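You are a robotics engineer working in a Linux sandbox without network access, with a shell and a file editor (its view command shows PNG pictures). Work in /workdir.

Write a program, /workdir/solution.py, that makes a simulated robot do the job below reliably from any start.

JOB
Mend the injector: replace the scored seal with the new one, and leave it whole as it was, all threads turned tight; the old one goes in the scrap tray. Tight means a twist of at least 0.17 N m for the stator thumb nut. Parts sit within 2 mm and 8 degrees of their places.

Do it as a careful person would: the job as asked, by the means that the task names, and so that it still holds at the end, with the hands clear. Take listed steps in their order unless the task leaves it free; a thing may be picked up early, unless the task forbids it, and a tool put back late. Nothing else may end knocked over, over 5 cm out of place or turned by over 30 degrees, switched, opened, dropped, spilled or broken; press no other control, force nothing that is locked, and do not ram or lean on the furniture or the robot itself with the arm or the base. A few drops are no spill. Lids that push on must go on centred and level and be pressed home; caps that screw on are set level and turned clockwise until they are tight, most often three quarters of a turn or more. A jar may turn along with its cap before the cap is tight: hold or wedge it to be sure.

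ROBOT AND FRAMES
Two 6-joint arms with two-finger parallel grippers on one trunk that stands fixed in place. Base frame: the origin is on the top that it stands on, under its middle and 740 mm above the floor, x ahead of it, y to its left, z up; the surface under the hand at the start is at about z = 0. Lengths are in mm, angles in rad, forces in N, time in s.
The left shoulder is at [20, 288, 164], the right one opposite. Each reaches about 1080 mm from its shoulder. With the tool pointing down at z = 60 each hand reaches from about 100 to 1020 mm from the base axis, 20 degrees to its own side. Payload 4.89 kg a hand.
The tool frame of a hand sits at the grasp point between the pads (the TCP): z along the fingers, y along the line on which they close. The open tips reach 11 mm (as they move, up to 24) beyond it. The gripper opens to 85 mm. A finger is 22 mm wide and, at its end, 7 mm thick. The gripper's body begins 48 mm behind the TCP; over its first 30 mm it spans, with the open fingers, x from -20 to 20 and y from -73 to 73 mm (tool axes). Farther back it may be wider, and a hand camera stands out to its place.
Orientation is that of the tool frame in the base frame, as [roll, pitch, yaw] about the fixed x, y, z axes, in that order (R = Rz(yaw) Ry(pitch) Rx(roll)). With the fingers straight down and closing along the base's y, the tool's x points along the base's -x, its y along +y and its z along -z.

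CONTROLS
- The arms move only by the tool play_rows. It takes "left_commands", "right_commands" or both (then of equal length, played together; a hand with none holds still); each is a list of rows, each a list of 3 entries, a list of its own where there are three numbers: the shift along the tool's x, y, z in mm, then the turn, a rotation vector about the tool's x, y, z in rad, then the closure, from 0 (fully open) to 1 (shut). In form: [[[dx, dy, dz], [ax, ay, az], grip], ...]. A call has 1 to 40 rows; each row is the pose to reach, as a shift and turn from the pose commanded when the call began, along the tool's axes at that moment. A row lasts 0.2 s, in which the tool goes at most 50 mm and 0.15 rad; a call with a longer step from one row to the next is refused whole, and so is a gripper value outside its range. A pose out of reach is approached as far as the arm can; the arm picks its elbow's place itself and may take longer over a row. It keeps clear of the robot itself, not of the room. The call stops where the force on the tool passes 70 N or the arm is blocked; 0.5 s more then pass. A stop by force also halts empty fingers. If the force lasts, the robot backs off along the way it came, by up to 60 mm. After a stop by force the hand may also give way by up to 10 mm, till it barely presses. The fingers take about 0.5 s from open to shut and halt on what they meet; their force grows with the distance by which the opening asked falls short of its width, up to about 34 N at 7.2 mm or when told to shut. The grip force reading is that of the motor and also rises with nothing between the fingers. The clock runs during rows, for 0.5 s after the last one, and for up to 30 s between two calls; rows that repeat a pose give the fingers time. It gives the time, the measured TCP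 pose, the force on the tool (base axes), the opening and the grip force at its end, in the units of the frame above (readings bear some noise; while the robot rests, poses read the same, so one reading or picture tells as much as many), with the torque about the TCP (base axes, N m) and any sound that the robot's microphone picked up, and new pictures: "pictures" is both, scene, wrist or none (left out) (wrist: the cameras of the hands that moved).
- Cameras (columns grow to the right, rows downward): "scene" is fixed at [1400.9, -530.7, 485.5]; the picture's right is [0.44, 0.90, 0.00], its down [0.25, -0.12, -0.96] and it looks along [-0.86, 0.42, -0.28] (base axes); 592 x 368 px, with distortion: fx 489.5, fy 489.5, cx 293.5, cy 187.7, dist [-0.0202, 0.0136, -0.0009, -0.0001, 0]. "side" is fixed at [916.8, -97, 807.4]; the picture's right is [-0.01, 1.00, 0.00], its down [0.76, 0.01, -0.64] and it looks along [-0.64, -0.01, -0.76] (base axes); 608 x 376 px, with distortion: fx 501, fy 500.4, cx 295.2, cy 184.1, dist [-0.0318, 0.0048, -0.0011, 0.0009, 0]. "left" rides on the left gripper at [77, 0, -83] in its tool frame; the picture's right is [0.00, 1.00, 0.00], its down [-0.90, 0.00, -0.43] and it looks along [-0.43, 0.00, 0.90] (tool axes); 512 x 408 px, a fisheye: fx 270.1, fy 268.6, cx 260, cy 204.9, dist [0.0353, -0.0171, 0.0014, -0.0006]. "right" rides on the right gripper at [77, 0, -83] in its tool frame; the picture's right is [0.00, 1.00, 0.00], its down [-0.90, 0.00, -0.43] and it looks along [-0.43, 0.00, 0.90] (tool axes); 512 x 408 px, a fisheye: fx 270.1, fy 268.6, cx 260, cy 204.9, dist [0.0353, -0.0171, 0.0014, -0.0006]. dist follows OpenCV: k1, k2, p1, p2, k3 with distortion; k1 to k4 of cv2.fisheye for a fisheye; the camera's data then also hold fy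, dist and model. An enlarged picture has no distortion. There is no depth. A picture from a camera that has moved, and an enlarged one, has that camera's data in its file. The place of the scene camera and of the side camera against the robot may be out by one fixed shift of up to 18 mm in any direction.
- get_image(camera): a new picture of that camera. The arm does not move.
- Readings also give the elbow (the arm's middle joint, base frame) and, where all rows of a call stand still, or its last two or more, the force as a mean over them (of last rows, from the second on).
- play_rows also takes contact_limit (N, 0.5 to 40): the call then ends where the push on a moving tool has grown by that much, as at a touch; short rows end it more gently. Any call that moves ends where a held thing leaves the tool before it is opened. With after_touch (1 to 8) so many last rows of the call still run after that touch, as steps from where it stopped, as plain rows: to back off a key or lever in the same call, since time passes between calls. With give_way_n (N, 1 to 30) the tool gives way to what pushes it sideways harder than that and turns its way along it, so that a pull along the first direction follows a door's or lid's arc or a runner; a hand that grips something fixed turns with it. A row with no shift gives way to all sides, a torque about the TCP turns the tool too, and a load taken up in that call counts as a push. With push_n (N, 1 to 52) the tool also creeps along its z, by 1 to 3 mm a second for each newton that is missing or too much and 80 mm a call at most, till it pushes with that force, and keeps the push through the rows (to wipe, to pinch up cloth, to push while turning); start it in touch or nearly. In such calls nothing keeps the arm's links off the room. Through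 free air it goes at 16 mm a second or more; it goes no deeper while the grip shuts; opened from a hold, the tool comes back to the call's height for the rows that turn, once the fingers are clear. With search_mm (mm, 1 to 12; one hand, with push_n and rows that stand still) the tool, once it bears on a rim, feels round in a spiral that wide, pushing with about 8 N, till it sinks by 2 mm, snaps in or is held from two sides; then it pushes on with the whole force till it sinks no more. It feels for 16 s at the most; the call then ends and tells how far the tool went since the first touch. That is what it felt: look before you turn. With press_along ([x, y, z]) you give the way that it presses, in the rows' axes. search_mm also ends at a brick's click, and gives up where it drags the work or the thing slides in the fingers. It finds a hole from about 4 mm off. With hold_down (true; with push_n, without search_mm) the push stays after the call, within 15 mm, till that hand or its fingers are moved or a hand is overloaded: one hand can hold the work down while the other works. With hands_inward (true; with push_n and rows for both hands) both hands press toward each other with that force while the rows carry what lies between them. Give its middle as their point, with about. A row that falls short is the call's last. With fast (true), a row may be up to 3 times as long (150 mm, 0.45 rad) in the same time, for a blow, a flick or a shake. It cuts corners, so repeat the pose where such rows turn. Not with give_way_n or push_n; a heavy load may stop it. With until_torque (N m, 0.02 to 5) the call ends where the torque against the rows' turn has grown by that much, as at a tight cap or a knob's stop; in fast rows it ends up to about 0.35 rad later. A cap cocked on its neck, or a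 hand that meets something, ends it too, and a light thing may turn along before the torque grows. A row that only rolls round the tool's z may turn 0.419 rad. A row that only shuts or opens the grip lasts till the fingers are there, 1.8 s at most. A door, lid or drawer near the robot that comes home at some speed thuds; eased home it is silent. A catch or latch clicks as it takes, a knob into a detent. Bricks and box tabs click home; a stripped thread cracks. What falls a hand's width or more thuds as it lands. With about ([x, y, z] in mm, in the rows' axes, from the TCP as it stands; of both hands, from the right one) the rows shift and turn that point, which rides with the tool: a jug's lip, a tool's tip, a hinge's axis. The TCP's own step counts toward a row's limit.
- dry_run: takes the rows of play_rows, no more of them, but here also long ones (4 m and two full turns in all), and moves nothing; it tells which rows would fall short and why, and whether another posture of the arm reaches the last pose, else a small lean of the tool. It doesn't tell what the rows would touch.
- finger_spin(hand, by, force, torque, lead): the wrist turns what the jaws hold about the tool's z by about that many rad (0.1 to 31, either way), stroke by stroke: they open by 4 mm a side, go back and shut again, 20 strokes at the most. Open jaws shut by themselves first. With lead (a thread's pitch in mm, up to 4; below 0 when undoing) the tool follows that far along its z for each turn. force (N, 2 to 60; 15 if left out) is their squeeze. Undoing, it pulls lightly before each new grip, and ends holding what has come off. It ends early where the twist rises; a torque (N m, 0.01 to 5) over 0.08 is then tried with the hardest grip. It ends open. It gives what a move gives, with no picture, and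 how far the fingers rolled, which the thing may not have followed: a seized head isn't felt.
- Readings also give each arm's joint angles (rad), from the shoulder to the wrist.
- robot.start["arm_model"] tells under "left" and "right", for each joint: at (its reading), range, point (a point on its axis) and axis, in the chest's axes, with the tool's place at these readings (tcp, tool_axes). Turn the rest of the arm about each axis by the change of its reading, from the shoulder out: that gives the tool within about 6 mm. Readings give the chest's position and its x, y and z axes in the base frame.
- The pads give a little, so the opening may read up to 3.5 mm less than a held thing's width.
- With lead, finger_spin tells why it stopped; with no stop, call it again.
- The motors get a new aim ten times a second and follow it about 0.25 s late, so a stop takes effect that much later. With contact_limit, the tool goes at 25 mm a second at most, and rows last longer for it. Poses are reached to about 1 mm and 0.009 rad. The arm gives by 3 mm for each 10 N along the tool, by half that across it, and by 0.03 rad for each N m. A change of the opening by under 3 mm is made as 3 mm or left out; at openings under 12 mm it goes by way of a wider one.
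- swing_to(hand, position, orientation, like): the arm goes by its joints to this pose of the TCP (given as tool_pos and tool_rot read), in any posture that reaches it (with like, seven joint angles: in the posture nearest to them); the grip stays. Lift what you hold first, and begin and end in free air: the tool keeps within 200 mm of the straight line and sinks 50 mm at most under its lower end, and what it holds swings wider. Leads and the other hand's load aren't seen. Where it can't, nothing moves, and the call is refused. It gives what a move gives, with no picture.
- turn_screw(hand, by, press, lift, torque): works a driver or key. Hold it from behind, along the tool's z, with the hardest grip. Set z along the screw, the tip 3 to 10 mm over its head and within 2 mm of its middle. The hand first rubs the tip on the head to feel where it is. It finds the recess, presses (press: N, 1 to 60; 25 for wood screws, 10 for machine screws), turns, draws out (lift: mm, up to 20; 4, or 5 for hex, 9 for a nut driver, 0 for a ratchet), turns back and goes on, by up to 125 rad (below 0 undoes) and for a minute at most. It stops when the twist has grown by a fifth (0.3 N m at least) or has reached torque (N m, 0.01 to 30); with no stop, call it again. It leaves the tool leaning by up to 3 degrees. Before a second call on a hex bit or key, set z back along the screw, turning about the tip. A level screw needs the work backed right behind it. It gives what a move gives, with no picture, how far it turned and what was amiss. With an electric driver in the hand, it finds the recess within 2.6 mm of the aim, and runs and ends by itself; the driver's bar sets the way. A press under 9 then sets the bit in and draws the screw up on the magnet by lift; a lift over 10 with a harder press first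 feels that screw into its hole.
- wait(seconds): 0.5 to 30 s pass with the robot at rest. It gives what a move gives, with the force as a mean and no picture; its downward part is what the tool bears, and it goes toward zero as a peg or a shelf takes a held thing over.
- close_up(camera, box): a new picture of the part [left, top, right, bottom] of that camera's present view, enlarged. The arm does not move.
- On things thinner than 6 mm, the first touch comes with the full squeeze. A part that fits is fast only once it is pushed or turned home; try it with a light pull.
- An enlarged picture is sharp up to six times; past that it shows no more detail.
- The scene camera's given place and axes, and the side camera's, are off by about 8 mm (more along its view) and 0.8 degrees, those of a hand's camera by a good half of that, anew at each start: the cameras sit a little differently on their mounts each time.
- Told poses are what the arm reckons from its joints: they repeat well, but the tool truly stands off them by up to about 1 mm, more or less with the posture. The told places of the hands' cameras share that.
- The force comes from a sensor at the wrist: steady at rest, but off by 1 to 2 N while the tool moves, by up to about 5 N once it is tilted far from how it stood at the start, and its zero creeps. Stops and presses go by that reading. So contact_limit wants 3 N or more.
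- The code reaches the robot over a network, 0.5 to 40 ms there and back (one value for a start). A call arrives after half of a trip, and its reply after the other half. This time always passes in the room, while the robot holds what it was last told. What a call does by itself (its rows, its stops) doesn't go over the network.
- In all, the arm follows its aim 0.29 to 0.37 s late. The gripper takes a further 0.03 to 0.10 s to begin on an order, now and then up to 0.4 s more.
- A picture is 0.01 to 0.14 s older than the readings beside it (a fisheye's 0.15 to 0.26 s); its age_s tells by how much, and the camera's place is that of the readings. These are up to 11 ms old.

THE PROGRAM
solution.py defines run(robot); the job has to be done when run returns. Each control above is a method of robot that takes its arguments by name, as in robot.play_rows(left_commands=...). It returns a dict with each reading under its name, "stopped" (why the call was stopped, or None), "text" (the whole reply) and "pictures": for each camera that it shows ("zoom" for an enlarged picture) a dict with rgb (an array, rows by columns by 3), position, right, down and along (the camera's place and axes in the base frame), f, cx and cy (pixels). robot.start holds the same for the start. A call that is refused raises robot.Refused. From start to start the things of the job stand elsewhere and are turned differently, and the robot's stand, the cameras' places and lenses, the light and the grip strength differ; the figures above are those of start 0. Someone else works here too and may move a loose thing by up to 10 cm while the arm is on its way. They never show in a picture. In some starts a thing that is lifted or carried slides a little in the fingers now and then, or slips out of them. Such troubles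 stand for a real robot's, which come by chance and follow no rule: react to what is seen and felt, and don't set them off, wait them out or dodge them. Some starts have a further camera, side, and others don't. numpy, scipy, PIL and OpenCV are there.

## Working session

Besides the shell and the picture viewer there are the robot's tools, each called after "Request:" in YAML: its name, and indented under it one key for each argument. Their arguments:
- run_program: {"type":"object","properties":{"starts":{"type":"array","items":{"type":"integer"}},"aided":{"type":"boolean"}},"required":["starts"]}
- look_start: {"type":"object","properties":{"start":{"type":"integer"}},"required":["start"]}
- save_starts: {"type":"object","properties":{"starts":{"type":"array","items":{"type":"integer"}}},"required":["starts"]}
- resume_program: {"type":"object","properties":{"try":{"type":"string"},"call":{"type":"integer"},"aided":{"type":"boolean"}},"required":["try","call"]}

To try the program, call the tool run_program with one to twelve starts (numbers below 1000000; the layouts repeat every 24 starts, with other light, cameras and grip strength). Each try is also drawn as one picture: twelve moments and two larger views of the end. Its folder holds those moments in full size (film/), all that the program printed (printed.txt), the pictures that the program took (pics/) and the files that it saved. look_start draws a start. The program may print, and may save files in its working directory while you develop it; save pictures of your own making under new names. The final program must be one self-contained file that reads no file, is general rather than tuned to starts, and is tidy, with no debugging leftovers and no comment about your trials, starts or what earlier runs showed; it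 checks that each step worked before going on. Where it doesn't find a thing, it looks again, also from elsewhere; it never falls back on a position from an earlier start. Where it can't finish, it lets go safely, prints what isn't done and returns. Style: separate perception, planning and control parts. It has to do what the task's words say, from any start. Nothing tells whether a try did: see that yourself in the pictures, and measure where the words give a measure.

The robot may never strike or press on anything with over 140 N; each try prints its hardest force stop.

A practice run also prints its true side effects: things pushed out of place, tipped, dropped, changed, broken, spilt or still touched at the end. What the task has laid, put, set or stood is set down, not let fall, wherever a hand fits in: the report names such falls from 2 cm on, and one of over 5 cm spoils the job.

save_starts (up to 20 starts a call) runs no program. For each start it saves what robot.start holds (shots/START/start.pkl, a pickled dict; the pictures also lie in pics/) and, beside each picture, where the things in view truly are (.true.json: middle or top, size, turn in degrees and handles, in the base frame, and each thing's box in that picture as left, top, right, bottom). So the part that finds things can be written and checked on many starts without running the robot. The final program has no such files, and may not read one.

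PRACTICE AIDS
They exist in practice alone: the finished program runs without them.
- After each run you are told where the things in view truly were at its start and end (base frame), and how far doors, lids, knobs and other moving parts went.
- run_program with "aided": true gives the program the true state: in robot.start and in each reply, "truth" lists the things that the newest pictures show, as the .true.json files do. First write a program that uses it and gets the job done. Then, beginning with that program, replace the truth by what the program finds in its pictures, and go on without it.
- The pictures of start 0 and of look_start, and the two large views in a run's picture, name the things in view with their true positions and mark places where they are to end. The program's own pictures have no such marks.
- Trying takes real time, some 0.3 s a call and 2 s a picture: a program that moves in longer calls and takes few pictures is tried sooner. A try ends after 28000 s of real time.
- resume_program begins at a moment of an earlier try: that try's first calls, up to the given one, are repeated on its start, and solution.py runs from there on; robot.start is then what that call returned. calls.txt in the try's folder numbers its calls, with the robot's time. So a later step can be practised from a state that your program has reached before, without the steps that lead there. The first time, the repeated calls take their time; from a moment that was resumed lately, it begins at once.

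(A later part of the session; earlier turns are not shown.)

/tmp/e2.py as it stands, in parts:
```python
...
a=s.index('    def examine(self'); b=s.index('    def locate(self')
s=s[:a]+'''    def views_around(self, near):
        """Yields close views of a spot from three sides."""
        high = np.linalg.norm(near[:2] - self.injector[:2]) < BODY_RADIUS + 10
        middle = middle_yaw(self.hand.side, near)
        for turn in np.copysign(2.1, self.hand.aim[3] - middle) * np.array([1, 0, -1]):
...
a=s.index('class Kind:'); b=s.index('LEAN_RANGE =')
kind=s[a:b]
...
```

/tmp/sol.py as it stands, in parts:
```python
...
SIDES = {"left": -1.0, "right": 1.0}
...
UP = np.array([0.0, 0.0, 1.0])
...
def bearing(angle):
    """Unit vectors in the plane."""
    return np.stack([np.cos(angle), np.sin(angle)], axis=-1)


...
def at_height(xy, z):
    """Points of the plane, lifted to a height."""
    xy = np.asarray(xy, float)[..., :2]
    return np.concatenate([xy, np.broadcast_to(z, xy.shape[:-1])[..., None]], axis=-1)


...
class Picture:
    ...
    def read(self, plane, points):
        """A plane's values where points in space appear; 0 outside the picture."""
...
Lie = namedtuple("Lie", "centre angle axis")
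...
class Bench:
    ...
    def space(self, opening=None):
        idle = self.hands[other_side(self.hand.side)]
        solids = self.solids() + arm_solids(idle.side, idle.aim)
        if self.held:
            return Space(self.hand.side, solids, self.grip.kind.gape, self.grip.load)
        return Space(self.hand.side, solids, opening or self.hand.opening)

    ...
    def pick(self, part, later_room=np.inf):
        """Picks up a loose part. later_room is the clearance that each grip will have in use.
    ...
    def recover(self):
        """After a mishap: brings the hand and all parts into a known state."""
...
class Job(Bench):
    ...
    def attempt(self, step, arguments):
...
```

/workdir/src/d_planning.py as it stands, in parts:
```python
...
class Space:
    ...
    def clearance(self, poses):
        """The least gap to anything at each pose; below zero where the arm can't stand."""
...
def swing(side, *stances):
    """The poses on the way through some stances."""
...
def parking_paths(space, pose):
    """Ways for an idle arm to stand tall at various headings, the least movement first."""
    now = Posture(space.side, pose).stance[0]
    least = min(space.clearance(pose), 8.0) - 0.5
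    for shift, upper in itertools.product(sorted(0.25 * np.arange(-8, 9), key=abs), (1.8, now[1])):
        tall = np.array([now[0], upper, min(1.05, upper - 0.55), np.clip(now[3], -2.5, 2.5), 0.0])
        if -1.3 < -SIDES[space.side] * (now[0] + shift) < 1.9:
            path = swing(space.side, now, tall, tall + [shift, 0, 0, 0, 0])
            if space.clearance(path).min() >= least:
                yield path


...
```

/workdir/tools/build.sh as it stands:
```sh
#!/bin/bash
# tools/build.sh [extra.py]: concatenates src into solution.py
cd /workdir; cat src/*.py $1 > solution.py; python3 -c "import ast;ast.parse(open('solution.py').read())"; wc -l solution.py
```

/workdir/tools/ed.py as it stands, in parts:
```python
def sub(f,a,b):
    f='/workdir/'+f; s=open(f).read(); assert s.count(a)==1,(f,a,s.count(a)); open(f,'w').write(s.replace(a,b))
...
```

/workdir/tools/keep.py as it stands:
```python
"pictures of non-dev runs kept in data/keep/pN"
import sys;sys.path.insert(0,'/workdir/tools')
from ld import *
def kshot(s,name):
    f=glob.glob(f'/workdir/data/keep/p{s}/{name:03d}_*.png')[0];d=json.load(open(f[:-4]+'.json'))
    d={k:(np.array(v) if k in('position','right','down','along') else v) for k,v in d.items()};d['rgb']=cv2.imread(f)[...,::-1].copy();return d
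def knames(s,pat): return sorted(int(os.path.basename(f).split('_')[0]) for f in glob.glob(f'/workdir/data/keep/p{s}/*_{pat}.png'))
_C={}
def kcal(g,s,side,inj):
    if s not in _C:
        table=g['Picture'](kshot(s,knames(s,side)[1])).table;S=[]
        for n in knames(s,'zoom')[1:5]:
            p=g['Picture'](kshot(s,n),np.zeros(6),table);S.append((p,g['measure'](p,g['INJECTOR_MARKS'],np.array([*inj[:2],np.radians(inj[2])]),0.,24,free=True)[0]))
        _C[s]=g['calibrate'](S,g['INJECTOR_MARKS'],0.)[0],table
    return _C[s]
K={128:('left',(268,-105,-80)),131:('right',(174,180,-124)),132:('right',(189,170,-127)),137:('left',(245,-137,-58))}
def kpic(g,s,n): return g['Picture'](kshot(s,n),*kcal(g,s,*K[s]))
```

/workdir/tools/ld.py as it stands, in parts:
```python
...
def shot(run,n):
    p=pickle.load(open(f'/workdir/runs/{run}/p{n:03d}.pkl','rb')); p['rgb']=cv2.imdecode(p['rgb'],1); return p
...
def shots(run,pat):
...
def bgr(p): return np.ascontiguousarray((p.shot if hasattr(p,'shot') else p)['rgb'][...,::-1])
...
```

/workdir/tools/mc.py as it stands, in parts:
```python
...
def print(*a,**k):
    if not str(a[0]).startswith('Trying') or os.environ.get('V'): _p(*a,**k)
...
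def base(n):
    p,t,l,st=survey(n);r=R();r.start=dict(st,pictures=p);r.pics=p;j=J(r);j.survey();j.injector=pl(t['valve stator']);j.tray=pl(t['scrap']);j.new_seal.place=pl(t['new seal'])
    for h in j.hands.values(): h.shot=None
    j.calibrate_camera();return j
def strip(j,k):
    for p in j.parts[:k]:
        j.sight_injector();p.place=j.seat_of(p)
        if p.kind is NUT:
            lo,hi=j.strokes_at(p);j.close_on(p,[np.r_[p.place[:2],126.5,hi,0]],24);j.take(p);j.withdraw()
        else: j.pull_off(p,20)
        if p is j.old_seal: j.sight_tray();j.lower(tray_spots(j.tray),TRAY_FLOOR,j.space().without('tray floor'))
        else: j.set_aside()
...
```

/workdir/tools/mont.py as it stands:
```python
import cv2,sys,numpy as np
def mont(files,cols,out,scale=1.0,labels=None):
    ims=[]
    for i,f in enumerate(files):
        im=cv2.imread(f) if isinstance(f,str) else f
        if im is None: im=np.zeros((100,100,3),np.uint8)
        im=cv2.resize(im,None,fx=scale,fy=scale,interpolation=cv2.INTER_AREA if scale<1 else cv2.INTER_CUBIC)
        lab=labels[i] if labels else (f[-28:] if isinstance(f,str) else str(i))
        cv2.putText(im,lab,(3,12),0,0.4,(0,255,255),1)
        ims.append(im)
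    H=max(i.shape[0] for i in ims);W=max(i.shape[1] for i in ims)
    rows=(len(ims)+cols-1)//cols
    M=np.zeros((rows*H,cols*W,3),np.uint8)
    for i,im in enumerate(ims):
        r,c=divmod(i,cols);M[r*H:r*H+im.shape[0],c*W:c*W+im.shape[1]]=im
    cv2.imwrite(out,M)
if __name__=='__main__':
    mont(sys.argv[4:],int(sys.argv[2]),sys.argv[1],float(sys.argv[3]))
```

```bash
cd /workdir && grep -v "^   " runs/044_start137/log.txt | sed -n 18,75p | cut -c1-230
```

```text
#22 386 l move<travel<search<locate<retrieve<recover [246.3, -137.1, 332.8] 115 F [-1.1, 0.2, -0.2] Tz 0.0 w 43.2 0.0 
#23 387 l move<travel<search<locate<retrieve<recover [244.5, -136.6, 340.2] 122 F [-0.3, 0.2, 0.1] Tz -0.01 w 43.2 0.1 
#24 get_image wide_view<search<locate<retrieve<recover
#26 392 l move<travel<search<locate<retrieve<recover [244.4, -136.7, 339.8] 8 F [0.0, 0.1, -0.3] Tz -0.01 w 43.2 0.0 
#27 393 l move<travel<search<locate<retrieve<recover [244.4, -136.7, 340.3] 1 F [-0.8, -0.2, -0.3] Tz -0.01 w 43.2 0.2 
#28 get_image wide_view<search<locate<retrieve<recover
#30 398 l move<travel<search<locate<retrieve<recover [244.3, -136.6, 340.1] 111 F [0.0, 0.3, 0.1] Tz 0.01 w 43.2 0.1 
#31 402 l move<travel<search<locate<retrieve<recover [244.3, -136.8, 340.1] -138 F [-0.4, 0.2, -0.2] Tz -0.01 w 43.2 0.1 
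#32 404 l move<travel<search<locate<retrieve<recover [244.3, -136.8, 339.9] -118 F [-0.1, 0.2, -0.1] Tz -0.02 w 43.2 0.1 
#33 get_image wide_view<search<locate<retrieve<recover
#35 409 l move<travel<search<locate<retrieve<recover [415.0, -136.8, 340.7] 134 F [-0.5, 0.2, 0.3] Tz -0.01 w 43.2 0.1 
#36 get_image wide_view<search<locate<retrieve<recover
#38 414 l move<travel<search<locate<retrieve<recover [414.9, -136.9, 340.4] 21 F [-0.8, 0.0, 0.1] Tz -0.03 w 43.2 0.0 
#39 415 l move<travel<search<locate<retrieve<recover [414.8, -136.9, 340.4] 14 F [-0.6, 0.4, 0.2] Tz 0.0 w 43.2 0.0 
#40 get_image wide_view<search<locate<retrieve<recover
#42 419 l move<travel<look_at<views_around<stator_lie<examine<locate<retrieve<recover [231.0, 109.9, 200.4] 17 F [-0.2, -0.2, 0.0] Tz -0.01 w 43.2 0.1 
#43 close_up close_view<look_at<views_around<stator_lie<examine<locate<retrieve<recover
#45 431 l move<travel<close_on<seize<retrieve<recover [222.9, 90.2, 180.5] 32 F [-0.5, -0.1, 0.5] Tz -0.02 w 85.3 0.1 
#46 433 l move<settle<close_on<seize<retrieve<recover [222.1, 90.8, 66.5] 33 F [-1.5, 0.1, 0.2] Tz 0.02 w 85.3 0.1 
#47 434 l move<settle<close_on<seize<retrieve<recover [222.7, 89.7, 66.5] 33 F [-1.3, -0.6, 0.4] Tz -0.01 w 85.3 0.2 
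#48 435 l move<settle<close_on<seize<retrieve<recover [222.7, 89.7, 66.5] 33 F [-1.6, -0.1, -0.2] Tz 0.03 w 85.3 0.0 
#49 438 l feel<close_on<seize<retrieve<recover [222.4, 90.3, 25.1] 33 F [-0.6, -0.4, 0.4] Tz -0.01 w 85.3 0.1 
#50 439 l jaws<close_on<seize<retrieve<recover [222.4, 90.5, 25.2] 33 F [-0.7, 0.4, 1.2] Tz 0.01 w 77.7 39.5 
#51 444 l feel<lift<seize<retrieve<recover [222.8, 90.2, 65.2] 33 F [-1.1, -0.2, -5.3] Tz -0.01 w 77.7 39.7 
#52 446 l move<withdraw<lift<seize<retrieve<recover [222.1, 90.0, 180.3] 33 F [-1.0, -0.3, -5.2] Tz -0.01 w 77.7 39.2 
#54 452 l move<travel<lower<set_aside<retrieve<recover [251.9, 87.7, 179.9] 145 F [-1.0, 0.5, -5.5] Tz 0.0 w 77.7 39.7 
#55 456 l move<travel<lower<set_aside<retrieve<recover [279.6, 85.7, 180.1] -109 F [-2.1, -0.2, 0.0] Tz 0.2 w 68.4 0.1 heard: thud | stopped in row 18 (left hand): the held thing left the tool; the commanded pose is now the measur
Trying again: the left hand didn't get there: stopped in row 18 (left hand): the held thing left the tool; the commanded pose is now the measured one.
#56 457 l strain<let_go<recover [279.8, 85.7, 180.2] -108 F [-1.9, -0.5, 0.0] Tz 0.16 w 68.4 0.1 
#57 458 l jaws<release<let_go<recover [279.8, 85.7, 180.2] -108 F [-1.8, -0.1, -0.4] Tz 0.17 w 76.3 0.0 
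#58 459 l feel<let_go<recover [279.8, 85.7, 180.2] -108 F [-1.8, -0.1, -0.2] Tz 0.17 w 76.3 0.2 
#60 462 l move<travel<look_at<sight_injector<retrieve<recover [260.0, -94.7, 180.0] -109 F [-0.1, 0.4, 0.2] Tz 0.0 w 76.3 0.0 
#61 close_up close_view<look_at<sight_injector<retrieve<recover
#63 464 l move<travel<look_at<views_around<stator_lie<examine<locate<retrieve<recover [274.5, 55.5, 199.7] -97 F [-0.2, -0.1, -0.2] Tz -0.01 w 76.3 0.0 
#64 close_up close_view<look_at<views_around<stator_lie<examine<locate<retrieve<recover
#66 473 l move<travel<look_at<views_around<stator_lie<examine<locate<retrieve<recover [259.4, 93.6, 200.6] 149 F [-0.2, 0.2, -0.3] Tz 0.0 w 76.3 0.1 
#67 474 l move<travel<look_at<views_around<stator_lie<examine<locate<retrieve<recover [258.6, 95.8, 199.8] 142 F [-0.4, 0.2, 0.2] Tz 0.0 w 76.3 0.1 
#68 close_up close_view<look_at<views_around<stator_lie<examine<locate<retrieve<recover
#70 483 l move<travel<look_at<views_around<stator_lie<examine<locate<retrieve<recover [298.5, 90.1, 199.5] 29 F [-0.3, 0.6, 0.1] Tz -0.01 w 76.3 0.0 
#71 484 l move<travel<look_at<views_around<stator_lie<examine<locate<retrieve<recover [301.2, 90.3, 200.3] 22 F [-0.3, 0.5, 0.4] Tz -0.01 w 76.3 0.0 
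#72 close_up close_view<look_at<views_around<stator_lie<examine<locate<retrieve<recover
#74 493 l move<travel<search<locate<retrieve<recover [279.1, 81.0, 332.0] 136 F [-0.3, 0.8, 0.1] Tz -0.01 w 76.3 0.1 
#75 494 l move<travel<search<locate<retrieve<recover [277.7, 80.6, 340.1] 142 F [-0.5, 0.2, -0.3] Tz 0.01 w 76.3 0.2 
#76 get_image wide_view<search<locate<retrieve<recover
#78 499 l move<travel<look_at<views_around<stator_lie<examine<locate<retrieve<recover [359.7, 198.6, 200.1] 41 F [-0.4, 0.3, 0.4] Tz -0.01 w 76.3 0.0 
#79 close_up close_view<look_at<views_around<stator_lie<examine<locate<retrieve<recover
#80 501 l strain<let_go<recover [359.6, 198.5, 200.0] 41 F [-0.5, 0.2, 0.1] Tz 0.0 w 76.3 0.1 
#81 502 l feel<let_go<recover [359.6, 198.5, 200.0] 41 F [-0.4, 0.0, 0.4] Tz -0.01 w 76.3 0.1 
done
#82 503 l strain<let_go<stand_clear [359.6, 198.5, 200.0] 41 F [-0.2, 0.2, 0.2] Tz 0.0 w 76.3 0.0 
#83 504 l feel<let_go<stand_clear [359.6, 198.5, 200.0] 41 F [-0.3, 0.3, 0.0] Tz 0.0 w 76.3 0.1 
#85 506 l move<stand_clear [359.6, 198.6, 299.9] 41 F [-0.7, 0.6, 0.2] Tz -0.01 w 76.3 0.0 
real 185 cpu 46
```

View /workdir/runs/044_start137/film.png

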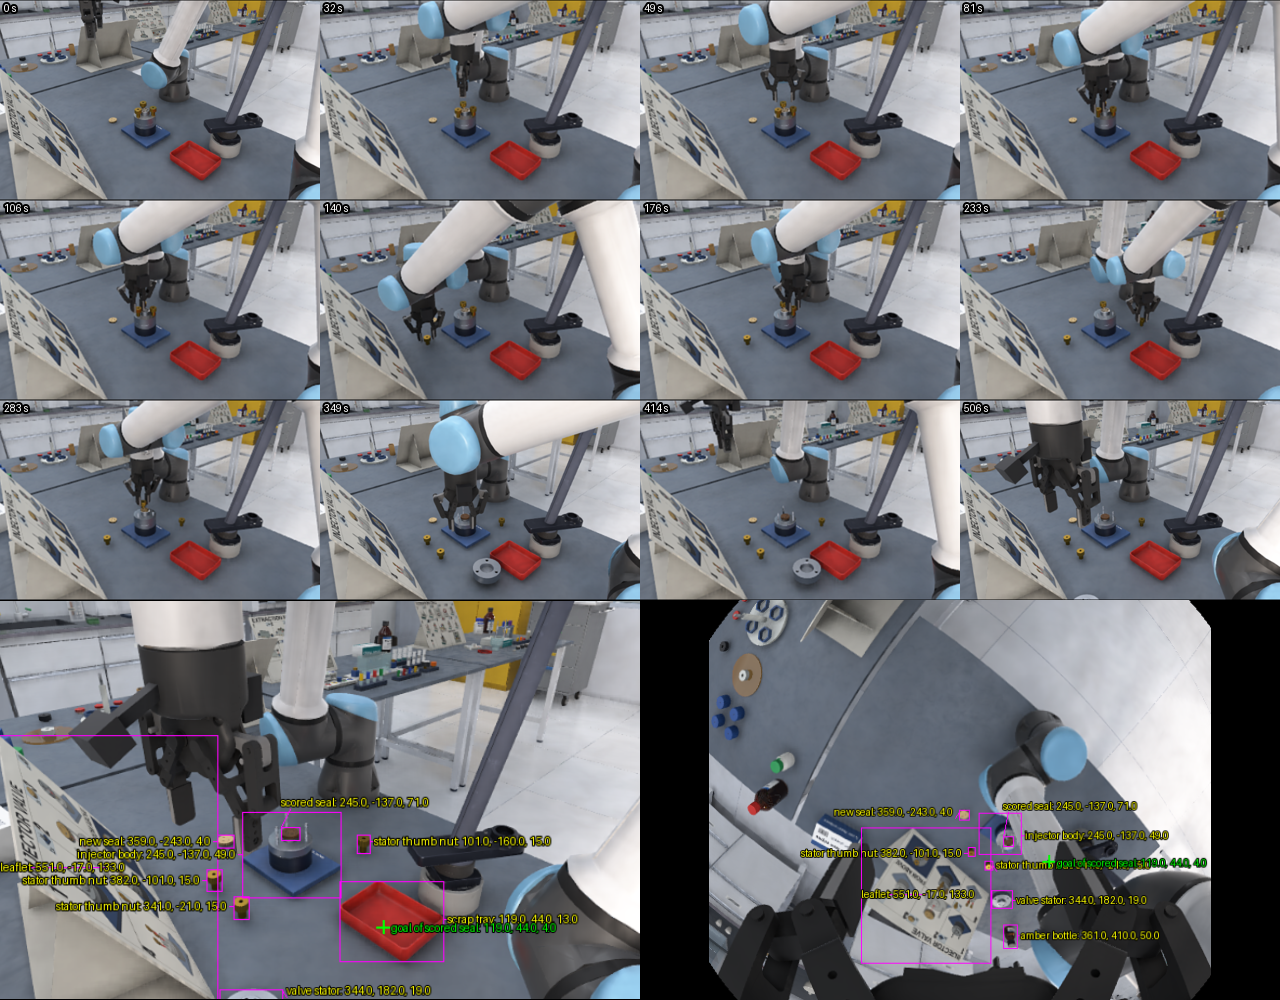

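Request:
resume_program:
  try: "042_start137"
  call: 134
  aided: true

```text
start 137: the program ran to its end; ended at 507 s after 84 calls; force stops 0; side effects: none; picture: runs/045_start137/film.png
truly, at the start (base frame, mm): new seal middle [359.0, -243.0, 4.0], turned 135.0 degrees; valve stator middle [245.0, -137.0, 81.0], turned -58.0 degrees; stator thumb nut middle [271.0, -121.0, 99.0], turned -58.0 degrees; stator thumb nut middle [219.0, -123.0, 99.0], turned -58.0 degrees; stator thumb nut middle [246.0, -167.0, 99.0], turned -58.0 degrees; scrap top [119.0, 44.0, 4.0], turned -58.0 degrees; leaflet middle [551.0, -17.0, 133.0], turned -68.0 degrees; injector body middle [245.0, -137.0, 49.0], turned -58.0 degrees
truly, at the end (base frame, mm): new seal middle [359.0, -243.0, 4.0], turned 135.0 degrees; valve stator middle [280.0, 76.0, 19.0], turned -121.0 degrees; stator thumb nut middle [382.0, -101.0, 15.0], turned 117.0 degrees; stator thumb nut middle [101.0, -160.0, 15.0], turned 107.0 degrees; stator thumb nut middle [341.0, -21.0, 15.0], turned 120.0 degrees; scored seal middle [245.0, -137.0, 71.0], turned -58.0 degrees; scrap top [119.0, 44.0, 4.0], turned -58.0 degrees; scrap tray middle [119.0, 44.0, 13.0], turned -58.0 degrees; injector body middle [245.0, -137.0, 49.0], turned -58.0 degrees; leaflet middle [551.0, -17.0, 133.0], turned -68.0 degrees; amber bottle middle [361.0, 410.0, 50.0], turned -67.0 degrees
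[4] state [('first nut', 'loose', array([341., -21.,   0.])), ('second nut', 'loose', array([ 101., -160.,    0.])), ('third nut', 'loose', array([ 382., -101.,    0.])), ('stator', 'lost', array([ 245.  , -137.  ,   -1.01])), ('old seal', 'fitted', None), ('new seal', 'loose', array([ 359.  , -243.  ,    2.36]))]
[80] done
[84] real 193 cpu 32
```

```bash
cd /workdir && grep -v "^   " runs/045_start137/log.txt | sed -n 37,68p | cut -c1-210 | sed 's/<retrieve<recover//'; ls runs/045_start137/film
```

```text
#47 429 l move<travel<search<locate [254.0, 23.9, 340.0] 140 F [-0.1, 0.3, -0.4] Tz 0.02 w 43.2 0.1 
#48 430 l move<travel<search<locate [244.8, 32.8, 340.2] 134 F [-0.4, 0.2, 0.0] Tz 0.01 w 43.2 0.0 
#49 get_image wide_view<search<locate
#51 435 l move<travel<look_at<views_around<stator_lie<examine<locate [241.2, 91.7, 208.0] 23 F [0.1, 0.4, 0.3] Tz 0.01 w 43.2 0.0 
#52 436 l move<travel<look_at<views_around<stator_lie<examine<locate [241.1, 95.0, 200.8] 17 F [-0.6, 0.6, 0.2] Tz 0.0 w 43.2 0.0 
#53 close_up close_view<look_at<views_around<stator_lie<examine<locate
#55 448 l move<travel<close_on<seize [222.4, 89.6, 180.7] 26 F [-0.7, -0.1, -0.5] Tz -0.02 w 85.3 0.1 
#56 450 l move<settle<close_on<seize [222.4, 89.9, 66.2] 26 F [-0.8, -0.2, 0.3] Tz 0.0 w 85.3 0.0 
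#57 453 l feel<close_on<seize [222.3, 89.7, 25.7] 26 F [-0.6, -0.4, -0.2] Tz -0.03 w 85.3 0.1 
#58 454 l jaws<close_on<seize [222.3, 89.9, 25.6] 26 F [-0.7, 0.6, 0.1] Tz 0.0 w 77.7 40.2 
#59 459 l feel<lift<seize [222.5, 89.9, 65.2] 26 F [-1.7, -0.5, -5.1] Tz -0.03 w 77.7 39.6 
#60 461 l move<withdraw<lift<seize [221.9, 90.1, 180.4] 26 F [-1.3, -0.2, -6.2] Tz -0.01 w 77.7 40.3 
#62 466 l move<travel<lower<set_aside [251.1, 88.3, 180.2] 139 F [-0.4, 0.3, -5.0] Tz 0.01 w 77.7 40.8 
#63 471 l move<travel<lower<set_aside [279.2, 85.9, 180.8] -109 F [-1.5, -0.2, -5.4] Tz 0.1 w 77.7 39.9 
#64 472 l move<travel<lower<set_aside [280.7, 85.7, 180.2] -102 F [-2.2, 0.1, -5.2] Tz 0.22 w 77.7 39.9 
#65 474 l move<lower<set_aside [281.3, 86.3, 72.4] -102 F [-2.2, 0.0, -5.0] Tz 0.22 w 77.7 40.2 
#66 478 l feel<lower<set_aside [281.1, 85.6, 43.0] -102 F [-1.8, 0.8, -4.8] Tz 0.22 w 77.7 40.0 stopped in row 18 (left hand): the force on the tool changed by as much as was asked; the command
#68 479 l jaws<regrip<lower<set_aside [281.0, 85.6, 42.9] -102 F [-1.5, 0.4, 0.1] Tz 0.15 w 85.3 0.1 
#69 483 l move<regrip<lower<set_aside [279.3, 77.0, 46.1] -102 F [-0.4, 1.4, -0.1] Tz -0.05 w 85.3 0.0 
#70 484 l jaws<regrip<lower<set_aside [279.3, 76.9, 46.1] -102 F [-1.0, 0.7, 0.4] Tz -0.07 w 78.0 40.8 
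#71 486 l move<withdraw<regrip<lower<set_aside [278.7, 77.6, 180.0] -102 F [-0.2, 1.1, -5.2] Tz -0.03 w 78.0 40.5 
#73 490 l move<travel<lower<lower<set_aside [282.0, 85.8, 179.7] -102 F [-2.1, -0.1, -4.5] Tz 0.2 w 77.7 40.5 
#74 492 l move<lower<lower<set_aside [281.8, 85.8, 52.0] -102 F [-2.0, -0.2, -5.4] Tz 0.21 w 77.7 40.9 
#75 496 l feel<lower<lower<set_aside [281.6, 85.9, 23.7] -102 F [-1.9, -0.1, -3.9] Tz 0.22 w 77.7 40.1 stopped in row 17 (left hand): the force on the tool changed by as much as was asked; the 
#76 497 l jaws<release<lower<lower<set_aside [281.6, 85.9, 23.7] -102 F [-2.6, -0.3, 0.5] Tz 0.27 w 85.3 0.1 
#77 499 l move<withdraw<lower<lower<set_aside [281.2, 85.9, 179.8] -102 F [-2.0, 0.2, -0.7] Tz 0.22 w 85.3 0.0 
#79 502 l move<travel<look_at<views_around<stator_lie<examine<locate [276.6, 55.0, 200.2] -98 F [-0.4, 1.0, 0.3] Tz 0.0 w 85.3 0.1 
#80 close_up close_view<look_at<views_around<stator_lie<examine<locate
done
#81 504 l strain<let_go<stand_clear [276.6, 55.0, 200.2] -98 F [-0.6, 0.4, 0.3] Tz 0.0 w 85.3 0.1 
#82 505 l feel<let_go<stand_clear [276.6, 55.0, 200.2] -98 F [-0.4, 1.0, 0.0] Tz 0.01 w 85.3 0.1 
#84 507 l move<stand_clear [276.3, 55.5, 299.7] -98 F [-0.6, 0.3, -0.4] Tz -0.02 w 85.3 0.0 
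00_348s.png
01_349s.png
02_349s.png
03_371s.png
04_391s.png
05_413s.png
06_413s.png
07_435s.png
08_459s.png
09_484s.png
10_484s.png
11_507s.png
```

Request:
resume_program:
  try: "042_start132"
  call: 209
  aided: true

```text
start 132: the program ran to its end; ended at 611 s after 86 calls; force stops 0; side effects: none; picture: runs/046_start132/film.png
truly, at the start (base frame, mm): new seal middle [52.0, 154.0, 4.0], turned 98.0 degrees; valve stator middle [189.0, 170.0, 81.0], turned -127.0 degrees; stator thumb nut middle [213.0, 152.0, 99.0], turned -127.0 degrees; stator thumb nut middle [193.0, 200.0, 99.0], turned -127.0 degrees; stator thumb nut middle [162.0, 158.0, 99.0], turned -127.0 degrees; scrap top [313.0, 352.0, 4.0], turned -127.0 degrees; scrap tray middle [313.0, 352.0, 13.0], turned -127.0 degrees
truly, at the end (base frame, mm): new seal middle [189.0, 170.0, 71.0], turned 113.0 degrees; valve stator middle [189.0, 171.0, 81.0], turned -127.0 degrees; stator thumb nut middle [239.0, 60.0, 15.0], turned 15.0 degrees; stator thumb nut middle [340.0, 219.0, 15.0], turned 43.0 degrees; stator thumb nut middle [300.0, 140.0, 15.0], turned 41.0 degrees; scored seal middle [317.0, 353.0, 8.0], turned -168.0 degrees; scrap top [313.0, 352.0, 4.0], turned -127.0 degrees; injector body middle [189.0, 170.0, 49.0], turned -127.0 degrees; scrap tray middle [313.0, 352.0, 13.0], turned -127.0 degrees; leaflet middle [521.0, 53.0, 133.0], turned -108.0 degrees
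[4] state [('first nut', 'loose', array([300., 140.,   0.])), ('second nut', 'loose', array([340., 219.,   0.])), ('third nut', 'loose', array([239.,  60.,   0.])), ('stator', 'lost', array([300., 100.,   0.])), ('old seal', 'loose', array([313., 352.,   0.])), ('new seal', 'fitted', None)]
[82] done
[86] real 184 cpu 28
```

Request:
resume_program:
  try: "042_start131"
  call: 312
  aided: true

```text
start 131: the program ran to its end; ended at 688 s after 96 calls; force stops 0; side effects: none; picture: runs/047_start131/film.png
truly, at the start (base frame, mm): new seal middle [145.0, 48.0, 4.0], turned 121.0 degrees; valve stator middle [174.0, 180.0, 81.0], turned -124.0 degrees; stator thumb nut middle [199.0, 163.0, 99.0], turned -124.0 degrees; stator thumb nut middle [176.0, 209.0, 99.0], turned -124.0 degrees; stator thumb nut middle [147.0, 167.0, 99.0], turned -124.0 degrees; scrap top [290.0, 367.0, 4.0], turned -124.0 degrees; leaflet middle [443.0, 125.0, 133.0], turned -114.0 degrees; scrap tray middle [290.0, 367.0, 13.0], turned -124.0 degrees; injector body middle [174.0, 180.0, 49.0], turned -124.0 degrees
truly, at the end (base frame, mm): new seal middle [174.0, 180.0, 71.0], turned 116.0 degrees; valve stator middle [-30.0, 129.0, 19.0], turned -90.0 degrees; stator thumb nut middle [220.0, 39.0, 15.0], turned 48.0 degrees; stator thumb nut middle [261.0, 101.0, 15.0], turned 29.0 degrees; stator thumb nut middle [301.0, 181.0, 15.0], turned 18.0 degrees; scored seal middle [293.0, 367.0, 8.0], turned -166.0 degrees; scrap top [290.0, 367.0, 4.0], turned -124.0 degrees; injector body middle [174.0, 180.0, 49.0], turned -124.0 degrees
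[4] state [('first nut', 'loose', array([301., 181.,   0.])), ('second nut', 'loose', array([261., 101.,   0.])), ('third nut', 'loose', array([220.,  39.,   0.])), ('stator', 'lost', array([-20., 129.,   0.])), ('old seal', 'loose', array([290., 367.,   0.])), ('new seal', 'fitted', None)]
[15] Trying again: the other arm can't get out of the way.
[26] Trying again: the other arm can't get out of the way.
[37] Trying again: the other arm can't get out of the way.
[48] Trying again: the other arm can't get out of the way.
[59] Trying again: the other arm can't get out of the way.
[70] Trying again: the other arm can't get out of the way.
[81] Trying again: the other arm can't get out of the way.
[92] Giving up the other arm can't get out of the way
[96] real 119 cpu 25
```

```bash
cd /workdir; grep -v "^   " runs/047_start131/log.txt | sed -n 5,22p | cut -c1-210 | sed 's/<retrieve<recover//'; python3 - <<'E'
import sys;sys.path.insert(0,'/workdir/tools')
from ld import *
s=shot('047_start131',1);print({k:v for k,v in s.items() if k!='rgb'})
E
```

```text
state [('first nut', 'loose', array([301., 181.,   0.])), ('second nut', 'loose', array([261., 101.,   0.])), ('third nut', 'loose', array([220.,  39.,   0.])), ('stator', 'lost', array([-20., 129.,   0.])), ('
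#5 594 r strain<let_go<recover [4.8, 155.2, 300.0] -144 F [0.5, -0.2, -1.0] Tz -0.03 w 43.5 0.1 
#6 595 r feel<let_go<recover [4.8, 155.2, 300.0] -144 F [0.6, -0.1, -1.1] Tz -0.03 w 43.5 0.0 
#8 597 r move<travel<look_at<sight_injector [210.3, 206.4, 180.2] -144 F [-0.3, -0.3, -0.7] Tz 0.0 w 43.5 0.1 
#9 close_up close_view<look_at<sight_injector
#11 600 r move<travel<look_at<views_around<stator_lie<examine<locate [13.2, 139.9, 200.0] -162 F [0.7, -0.5, -1.0] Tz 0.0 w 43.5 0.2 
#12 close_up close_view<look_at<views_around<stator_lie<examine<locate
#14 603 r move<travel<look_at<sight<pick<fit_stator [5.4, 156.7, 179.8] -144 F [0.4, -0.7, -1.1] Tz 0.01 w 43.5 0.0 
#15 close_up close_view<look_at<sight<pick<fit_stator
Trying again: the other arm can't get out of the way.
#16 606 r strain<let_go<recover [5.5, 156.6, 179.9] -144 F [0.4, -0.5, -1.0] Tz 0.0 w 43.5 0.0 
#17 607 r feel<let_go<recover [5.5, 156.6, 179.9] -144 F [0.4, -0.4, -1.0] Tz 0.0 w 43.5 0.1 
#19 609 r move<travel<look_at<sight_injector [209.6, 206.8, 180.1] -144 F [0.3, -0.4, -1.7] Tz -0.01 w 43.5 0.1 
#20 close_up close_view<look_at<sight_injector
#22 612 r move<travel<look_at<views_around<stator_lie<examine<locate [-2.6, 150.0, 199.9] -144 F [-0.6, -0.1, -1.4] Tz -0.01 w 43.5 0.1 
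#23 close_up close_view<look_at<views_around<stator_lie<examine<locate
#25 614 r move<travel<look_at<sight<pick<fit_stator [5.1, 155.5, 180.0] -144 F [0.4, -0.3, -1.4] Tz 0.0 w 43.5 0.1 
#26 close_up close_view<look_at<sight<pick<fit_stator
{'position': array([243.9, 215.5, 758.3]), 'right': array([ 0.13, -0.99, -0.  ]), 'down': array([-0.89, -0.12,  0.43]), 'along': array([-0.43, -0.06, -0.9 ]), 'f': 270.1, 'cx': 260.0, 'cy': 204.9, 'fy': 268.6, 'dist': array([ 0.04, -0.02,  0.  , -0.  ]), 'model': 'fisheye', 'age_s': 0.205}
```

View /workdir/runs/047_start131/film.png

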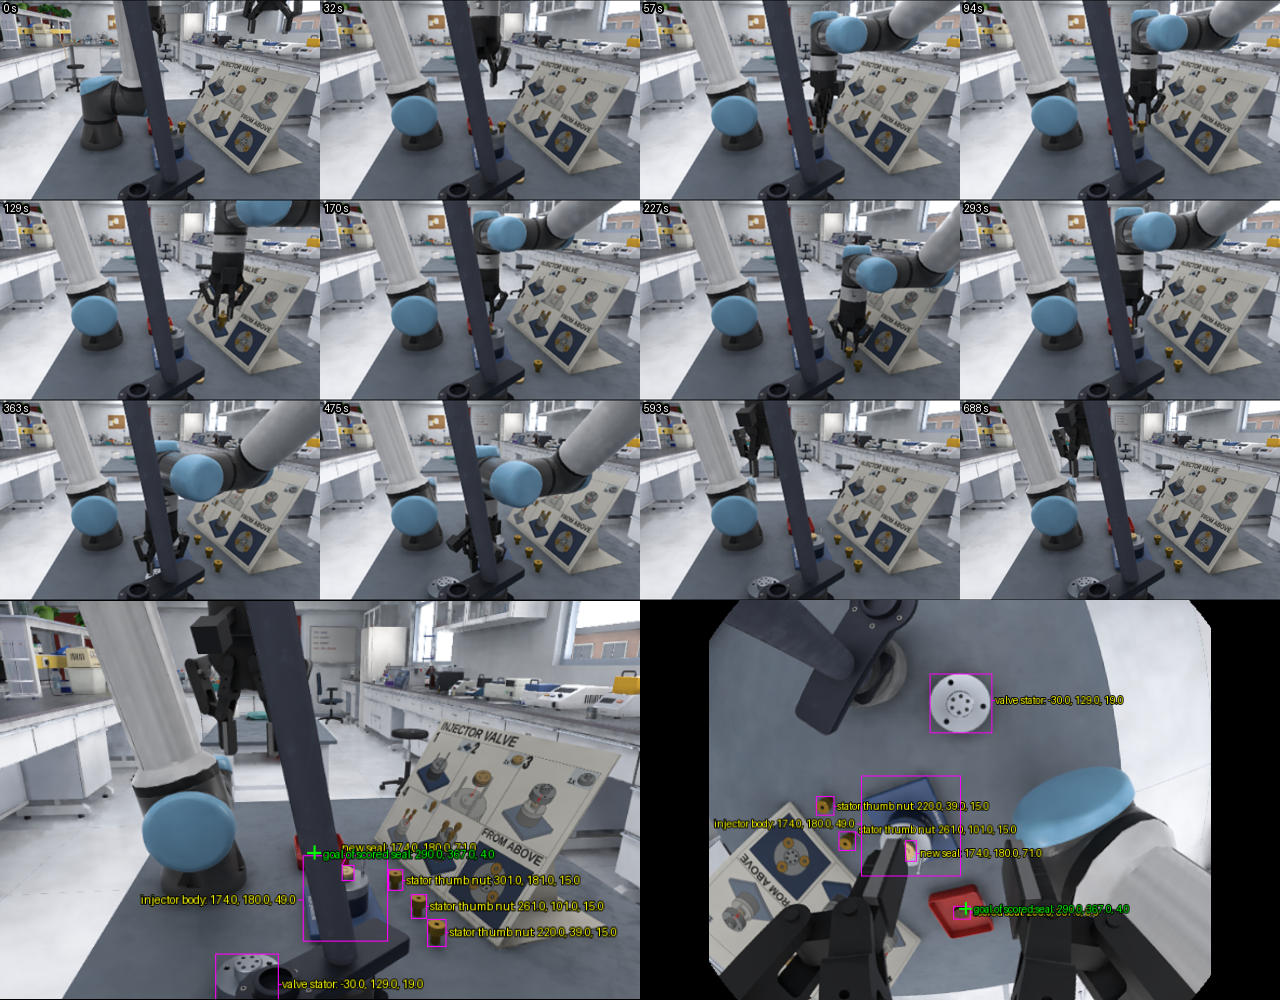

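```bash
cd /workdir && cat > tools/mc1.py <<'E'
"one MC case: mc1.py layout part x y quarters [bearing]"
import sys;sys.path.insert(0,'/workdir/tools')
src_=open('/workdir/tools/mc.py').read().split("if __name__")[0];exec(src_)
os.environ['V']='1'
n,name,x,y,q=int(sys.argv[1]),sys.argv[2],float(sys.argv[3]),float(sys.argv[4]),int(sys.argv[5])
j=base(n);strip(j,5);j.n=0;j.log=[];part=[p for p in j.parts if name in p.name][0];part.state='lost';part.place=np.array([x,y,0.])
j.true=Lie(at_height([x,y],part.kind.rests[q]),0.3,(UP,at_height(bearing(float(sys.argv[6]) if q==1 else 0),0.),-UP)[q])
print(j.hand.side,{s:h.aim for s,h in j.hands.items()});t=time.process_time()
try: j.attempt(lambda:(j.recover(),j.pick(part)),());print('ok')
except Mishap as e:
    import traceback;print(e,'<'.join(f.name for f in traceback.extract_tb(e.__traceback__)[::-1]))
print(j.log,j.true,j.hand.side,{s:h.aim for s,h in j.hands.items()},time.process_time()-t)
E
python3 - <<'E'
import sys;sys.path.insert(0,'/workdir/tools')
from ed import sub
sub('src/d_planning.py','''        if -1.3 < -SIDES[space.side] * (now[0] + shift) < 1.9:
            path = swing(space.side, now, tall, tall + [shift, 0, 0, 0, 0])
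            if space.clearance(path).min() >= least:
                yield path
''','''        parked = tall + [shift, 0, 0, 0, 0]
        if -1.3 < -SIDES[space.side] * parked[0] < 1.9:
            for path in (swing(space.side, now, tall, parked), swing(space.side, now, parked)):
                if space.clearance(path).min() >= least:
                    yield path
                    break
''')
E
export OMP_NUM_THREADS=1; python3 tools/mc1.py 35 stator -30 129 0 & python3 tools/mc1.py 32 third 131.5 -370.2 1 -1.48; wait; cat /tmp/mc_a.txt
```

```text
right {'left': array([174.68, 209.76, 675.92,   0.16,   0.  ]), 'right': array([287.61, 367.72, 180.  ,   5.99,   0.  ])}
Trying again: the right hand can't get at the stator.
ok
['H1'] Lie(centre=array([200., -40.,  30.]), angle=np.float64(-0.029872981548149158), axis=array([0., 0., 1.])) right {'left': array([ 56.18, 180.55, 675.92,  -0.16,   0.  ]), 'right': array([202.13, -41.31, 180.  ,   5.73,   0.  ])} 3.964546178999999
left {'left': array([219.76, 108.9 , 180.  ,   3.6 ,   0.  ]), 'right': array([ 259.51, -113.77,  670.82,    6.26,    0.  ])}
ok
['w0', 'w1'] Lie(centre=array([ 140., -140.,   24.]), angle=np.float64(-2.303232570810933), axis=array([0., 0., 1.])) left {'left': array([ 140.  , -140.  ,  180.  ,   -0.06,    0.  ]), 'right': array([ 259.51, -113.77,  670.82,    6.26,    0.  ])} 6.620053378
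24 left far [122. 304.  12.] [0.8 0.6 0. ] 0 [] the third nut isn't to be seen retrieve<recover<attempt 9s
```

```bash
cd /workdir && python3 tools/mkprobe.py; cat /tmp/mc_a.txt
```

```text
2178 solution.py
24 left far [122. 304.  12.] [0.8 0.6 0. ] 0 [] the third nut isn't to be seen retrieve<recover<attempt 9s
```

Request:
resume_program:
  try: "042_start131"
  call: 312
  aided: true

```text
start 131: the program ran to its end; ended at 705 s after 73 calls; force stops 0; side effects: none; picture: runs/048_start131/film.png
truly, at the start (base frame, mm): new seal middle [145.0, 48.0, 4.0], turned 121.0 degrees; valve stator middle [174.0, 180.0, 81.0], turned -124.0 degrees; stator thumb nut middle [199.0, 163.0, 99.0], turned -124.0 degrees; stator thumb nut middle [176.0, 209.0, 99.0], turned -124.0 degrees; stator thumb nut middle [147.0, 167.0, 99.0], turned -124.0 degrees; scrap top [290.0, 367.0, 4.0], turned -124.0 degrees; leaflet middle [443.0, 125.0, 133.0], turned -114.0 degrees; scrap tray middle [290.0, 367.0, 13.0], turned -124.0 degrees; injector body middle [174.0, 180.0, 49.0], turned -124.0 degrees
truly, at the end (base frame, mm): new seal middle [174.0, 180.0, 71.0], turned 116.0 degrees; valve stator middle [174.0, 179.0, 81.0], turned 115.0 degrees; stator thumb nut middle [220.0, 39.0, 15.0], turned 48.0 degrees; stator thumb nut middle [261.0, 101.0, 15.0], turned 29.0 degrees; stator thumb nut middle [301.0, 181.0, 15.0], turned 18.0 degrees; scored seal middle [293.0, 367.0, 8.0], turned -166.0 degrees; scrap top [290.0, 367.0, 4.0], turned -124.0 degrees; injector body middle [174.0, 180.0, 49.0], turned -124.0 degrees; leaflet middle [443.0, 125.0, 133.0], turned -114.0 degrees; scrap tray middle [290.0, 367.0, 13.0], turned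 -124.0 degrees
[4] state [('first nut', 'loose', array([301., 181.,   0.])), ('second nut', 'loose', array([261., 101.,   0.])), ('third nut', 'loose', array([220.,  39.,   0.])), ('stator', 'lost', array([-20., 129.,   0.])), ('old seal', 'loose', array([290., 367.,   0.])), ('new seal', 'fitted', None)]
[32] Trying again: the right hand can't get at the stator.
[69] done
[73] real 122 cpu 8
```

Request:
resume_program:
  try: "042_start128"
  call: 521
  aided: true

```text
start 128: the program ran to its end; ended at 1142 s after 195 calls; force stops 0; side effects: none; picture: runs/049_start128/film.png
truly, at the start (base frame, mm): new seal middle [187.0, -298.0, 4.0], turned -11.0 degrees; valve stator middle [268.0, -105.0, 81.0], turned -80.0 degrees; stator thumb nut middle [298.0, -100.0, 99.0], turned -80.0 degrees; stator thumb nut middle [249.0, -82.0, 99.0], turned -80.0 degrees; stator thumb nut middle [258.0, -133.0, 99.0], turned -80.0 degrees; scrap top [222.0, 110.0, 4.0], turned -80.0 degrees; leaflet middle [576.0, -173.0, 133.0], turned -89.0 degrees; lint free wipes box middle [727.0, -484.0, 35.0], turned -73.0 degrees; chemical jar middle [638.0, -798.0, 43.0], turned 17.0 degrees; amber bottle middle [765.0, -767.0, 88.0], turned 1.0 degrees; injector body middle [268.0, -105.0, 49.0], turned -80.0 degrees
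truly, at the end (base frame, mm): valve stator middle [268.0, -105.0, 81.0], turned -81.0 degrees; stator thumb nut middle [298.0, -100.0, 99.0], turned 74.0 degrees; stator thumb nut middle [249.0, -82.0, 99.0], turned 77.0 degrees; stator thumb nut middle [131.0, -361.0, 12.0], turned -173.0 degrees; scored seal middle [221.0, 106.0, 8.0], turned -125.0 degrees; scrap top [222.0, 110.0, 4.0], turned -80.0 degrees; leaflet middle [576.0, -173.0, 133.0], turned -89.0 degrees; injector body middle [268.0, -105.0, 49.0], turned -80.0 degrees
[4] state [('first nut', 'fitted', None), ('second nut', 'fitted', None), ('third nut', 'lost', array([ 131., -361.,    0.])), ('stator', 'fitted', None), ('old seal', 'loose', array([222., 110.,   0.])), ('new seal', 'fitted', None)]
[24] Trying again: the right hand can't get at the third nut.
[49] Trying again: the right hand can't get at the third nut.
[74] Trying again: the right hand can't get at the third nut.
[99] Trying again: the right hand can't get at the third nut.
[124] Trying again: the right hand can't get at the third nut.
[149] Trying again: the right hand can't get at the third nut.
[174] Trying again: the right hand can't get at the third nut.
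[191] Giving up the right hand can't get at the third nut
[195] real 239 cpu 59
```

```bash
cd /workdir; sed -n 14,50p runs/049_start128/log.txt | cut -c1-200 | sed 's/<retrieve<recover//'; python3 - <<'E'
import sys;sys.path.insert(0,'/workdir/tools')
from keep import *
ns=[n for n,_ in shots('049_start128','small_part')][:3]
ims=[bgr(shot('049_start128',n)) for n in ns]+[bgr(shot('045_start137',n)) for n in (53,80)]+[bgr(shot('048_start131',[n for n,_ in shots('048_start131','sight<pick')][-1]))]
cv2.imwrite('/tmp/a.png',np.vstack([np.hstack([cv2.resize(i,(420,420)) for i in ims[k:k+3]]) for k in (0,3)]))
E
```

```text
#5 936 l strain<let_go<recover [146.0, -349.2, 259.7] 55 F [1.0, -1.0, 0.4] Tz -0.03 w 34.3 0.1 
#6 936 l feel<let_go<recover [146.0, -349.2, 259.7] 55 F [0.9, -0.9, 0.5] Tz -0.02 w 34.3 0.2 
#8 939 l move<travel<look_at<sight_injector [242.1, -141.7, 180.3] 55 F [0.0, -0.6, 1.2] Tz -0.01 w 34.3 0.0 
#9 close_up close_view<look_at<sight_injector
   measure PORT_MARKS guess [ 268.  -105.    -1.4] 100.0 -> [ 268.15 -104.7    -1.41  100.  ] [0. 0.] fit 1.00
#10 942 r move<make_room<assign_job<make_way<locate [224.8, -98.3, 673.0] 5 F [-0.3, 0.0, 0.6] Tz -0.01 w 85.0 0.1 
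#12 944 l move<travel<look_at<views_around<small_part_lie<examine<locate [155.2, -358.5, 199.7] 6 F [0.7, -0.3, 1.4] Tz -0.01 w 34.3 0.0 
#13 close_up close_view<look_at<views_around<small_part_lie<examine<locate
#15 947 l move<travel<look_at<views_around<small_part_lie<examine<locate [138.9, -337.6, 200.1] 72 F [0.0, -1.0, 0.4] Tz 0.0 w 34.3 0.0 
#16 close_up close_view<look_at<views_around<small_part_lie<examine<locate
#18 949 l move<travel<look_at<views_around<small_part_lie<examine<locate [139.0, -337.6, 200.1] 72 F [-0.3, -0.9, 0.4] Tz -0.01 w 34.3 0.1 
#19 close_up close_view<look_at<views_around<small_part_lie<examine<locate
   fit_shape blob [ 131. -367.    7.] -> [ 131.5  -369.94    7.31] [ 0.06 -0.98 -0.21] 0.9198998017892303
#20 DRY can_reach<travel<close_on<seize left hand would fall short: row 3, 4, 5, 6 (row 3: the arm would meet the other arm; short by 2.0 mm and 0.07 rad; another posture of the arm r
#21 DRY can_reach<travel<close_on<seize left hand would fall short: row 4, 5, 6, 7 (row 4: the arm would meet the other arm; short by 10.0 mm and 0.0 rad; another posture of the arm r
#22 DRY can_reach<travel<close_on<seize left hand would fall short: row 7, 8, 9, 10 (row 7: the arm would meet the other arm; short by 3.0 mm and 0.017 rad; another posture of the arm
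#23 DRY can_reach<travel<close_on<seize left hand would fall short: row 8, 9, 10 (row 8: the arm would meet the other arm; short by 51.0 mm and 0.017 rad; another posture of the arm r
#24 955 l move<make_room<get_help<seize [477.3, -191.3, 394.9] 101 F [0.0, -0.8, 1.2] Tz 0.0 w 34.3 0.1 
Trying again: the right hand can't get at the third nut.
#25 958 r strain<let_go<recover [224.8, -98.3, 673.1] 5 F [-0.1, -0.1, 0.4] Tz -0.02 w 85.0 0.0 
#26 958 r feel<let_go<recover [224.8, -98.3, 673.1] 5 F [-0.2, -0.2, 0.3] Tz -0.02 w 85.0 0.0 
#27 960 r move<make_room<assign_job<end_help<recover [226.5, -97.2, 672.1] 5 F [-0.5, 0.1, 0.1] Tz -0.01 w 85.0 0.2 
#29 963 l move<travel<look_at<sight_injector [276.0, -148.6, 180.2] 101 F [0.0, -1.3, 1.2] Tz -0.01 w 34.3 0.1 
#30 close_up close_view<look_at<sight_injector
   measure PORT_MARKS guess [ 268.15 -104.7    -1.41] 100.0 -> [ 268.25 -104.6    -1.41  100.  ] [0. 0.] fit 1.00
#31 966 r move<make_room<assign_job<make_way<locate [226.5, -97.2, 672.1] 5 F [-0.2, 0.1, 0.3] Tz -0.01 w 85.0 0.0 
#33 969 l move<travel<look_at<views_around<small_part_lie<examine<locate [155.0, -360.1, 199.8] 23 F [0.6, -0.7, 0.8] Tz -0.01 w 34.3 0.1 
#34 close_up close_view<look_at<views_around<small_part_lie<examine<locate
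#36 971 l move<travel<look_at<views_around<small_part_lie<examine<locate [146.0, -349.3, 200.0] 55 F [0.0, -0.7, 1.2] Tz -0.01 w 34.3 0.0 
#37 close_up close_view<look_at<views_around<small_part_lie<examine<locate
#39 973 l move<travel<look_at<views_around<small_part_lie<examine<locate [146.1, -349.3, 200.0] 55 F [0.2, -0.7, 1.2] Tz -0.01 w 34.3 0.1 
#40 close_up close_view<look_at<views_around<small_part_lie<examine<locate
   fit_shape blob [ 134.5  -363.94   19.  ] -> [ 132.5  -368.64   12.18] [ 0.1  -0.99 -0.06] 0.9376127490235868
#41 DRY can_reach<travel<close_on<seize left hand would fall short: row 3, 4, 5 (row 3: the arm would meet the other arm; short by 51.0 mm and 0.017 rad; no clear posture reaches the 
#42 DRY can_reach<travel<close_on<seize left hand would fall short: row 4, 5, 6 (row 4: the arm would meet the other arm; short by 51.0 mm and 0.0 rad; no clear posture reaches the la
#43 DRY can_reach<travel<close_on<seize left hand would fall short: row 4, 5, 6 (row 4: the arm would meet the other arm; short by 51.0 mm and 0.017 rad; no clear posture reaches the 
#44 DRY can_reach<travel<close_on<seize left hand would fall short: row 7, 8, 9 (row 7: the arm would meet the other arm; short by 48.0 mm and 0.0 rad; no clear posture reaches the la
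```

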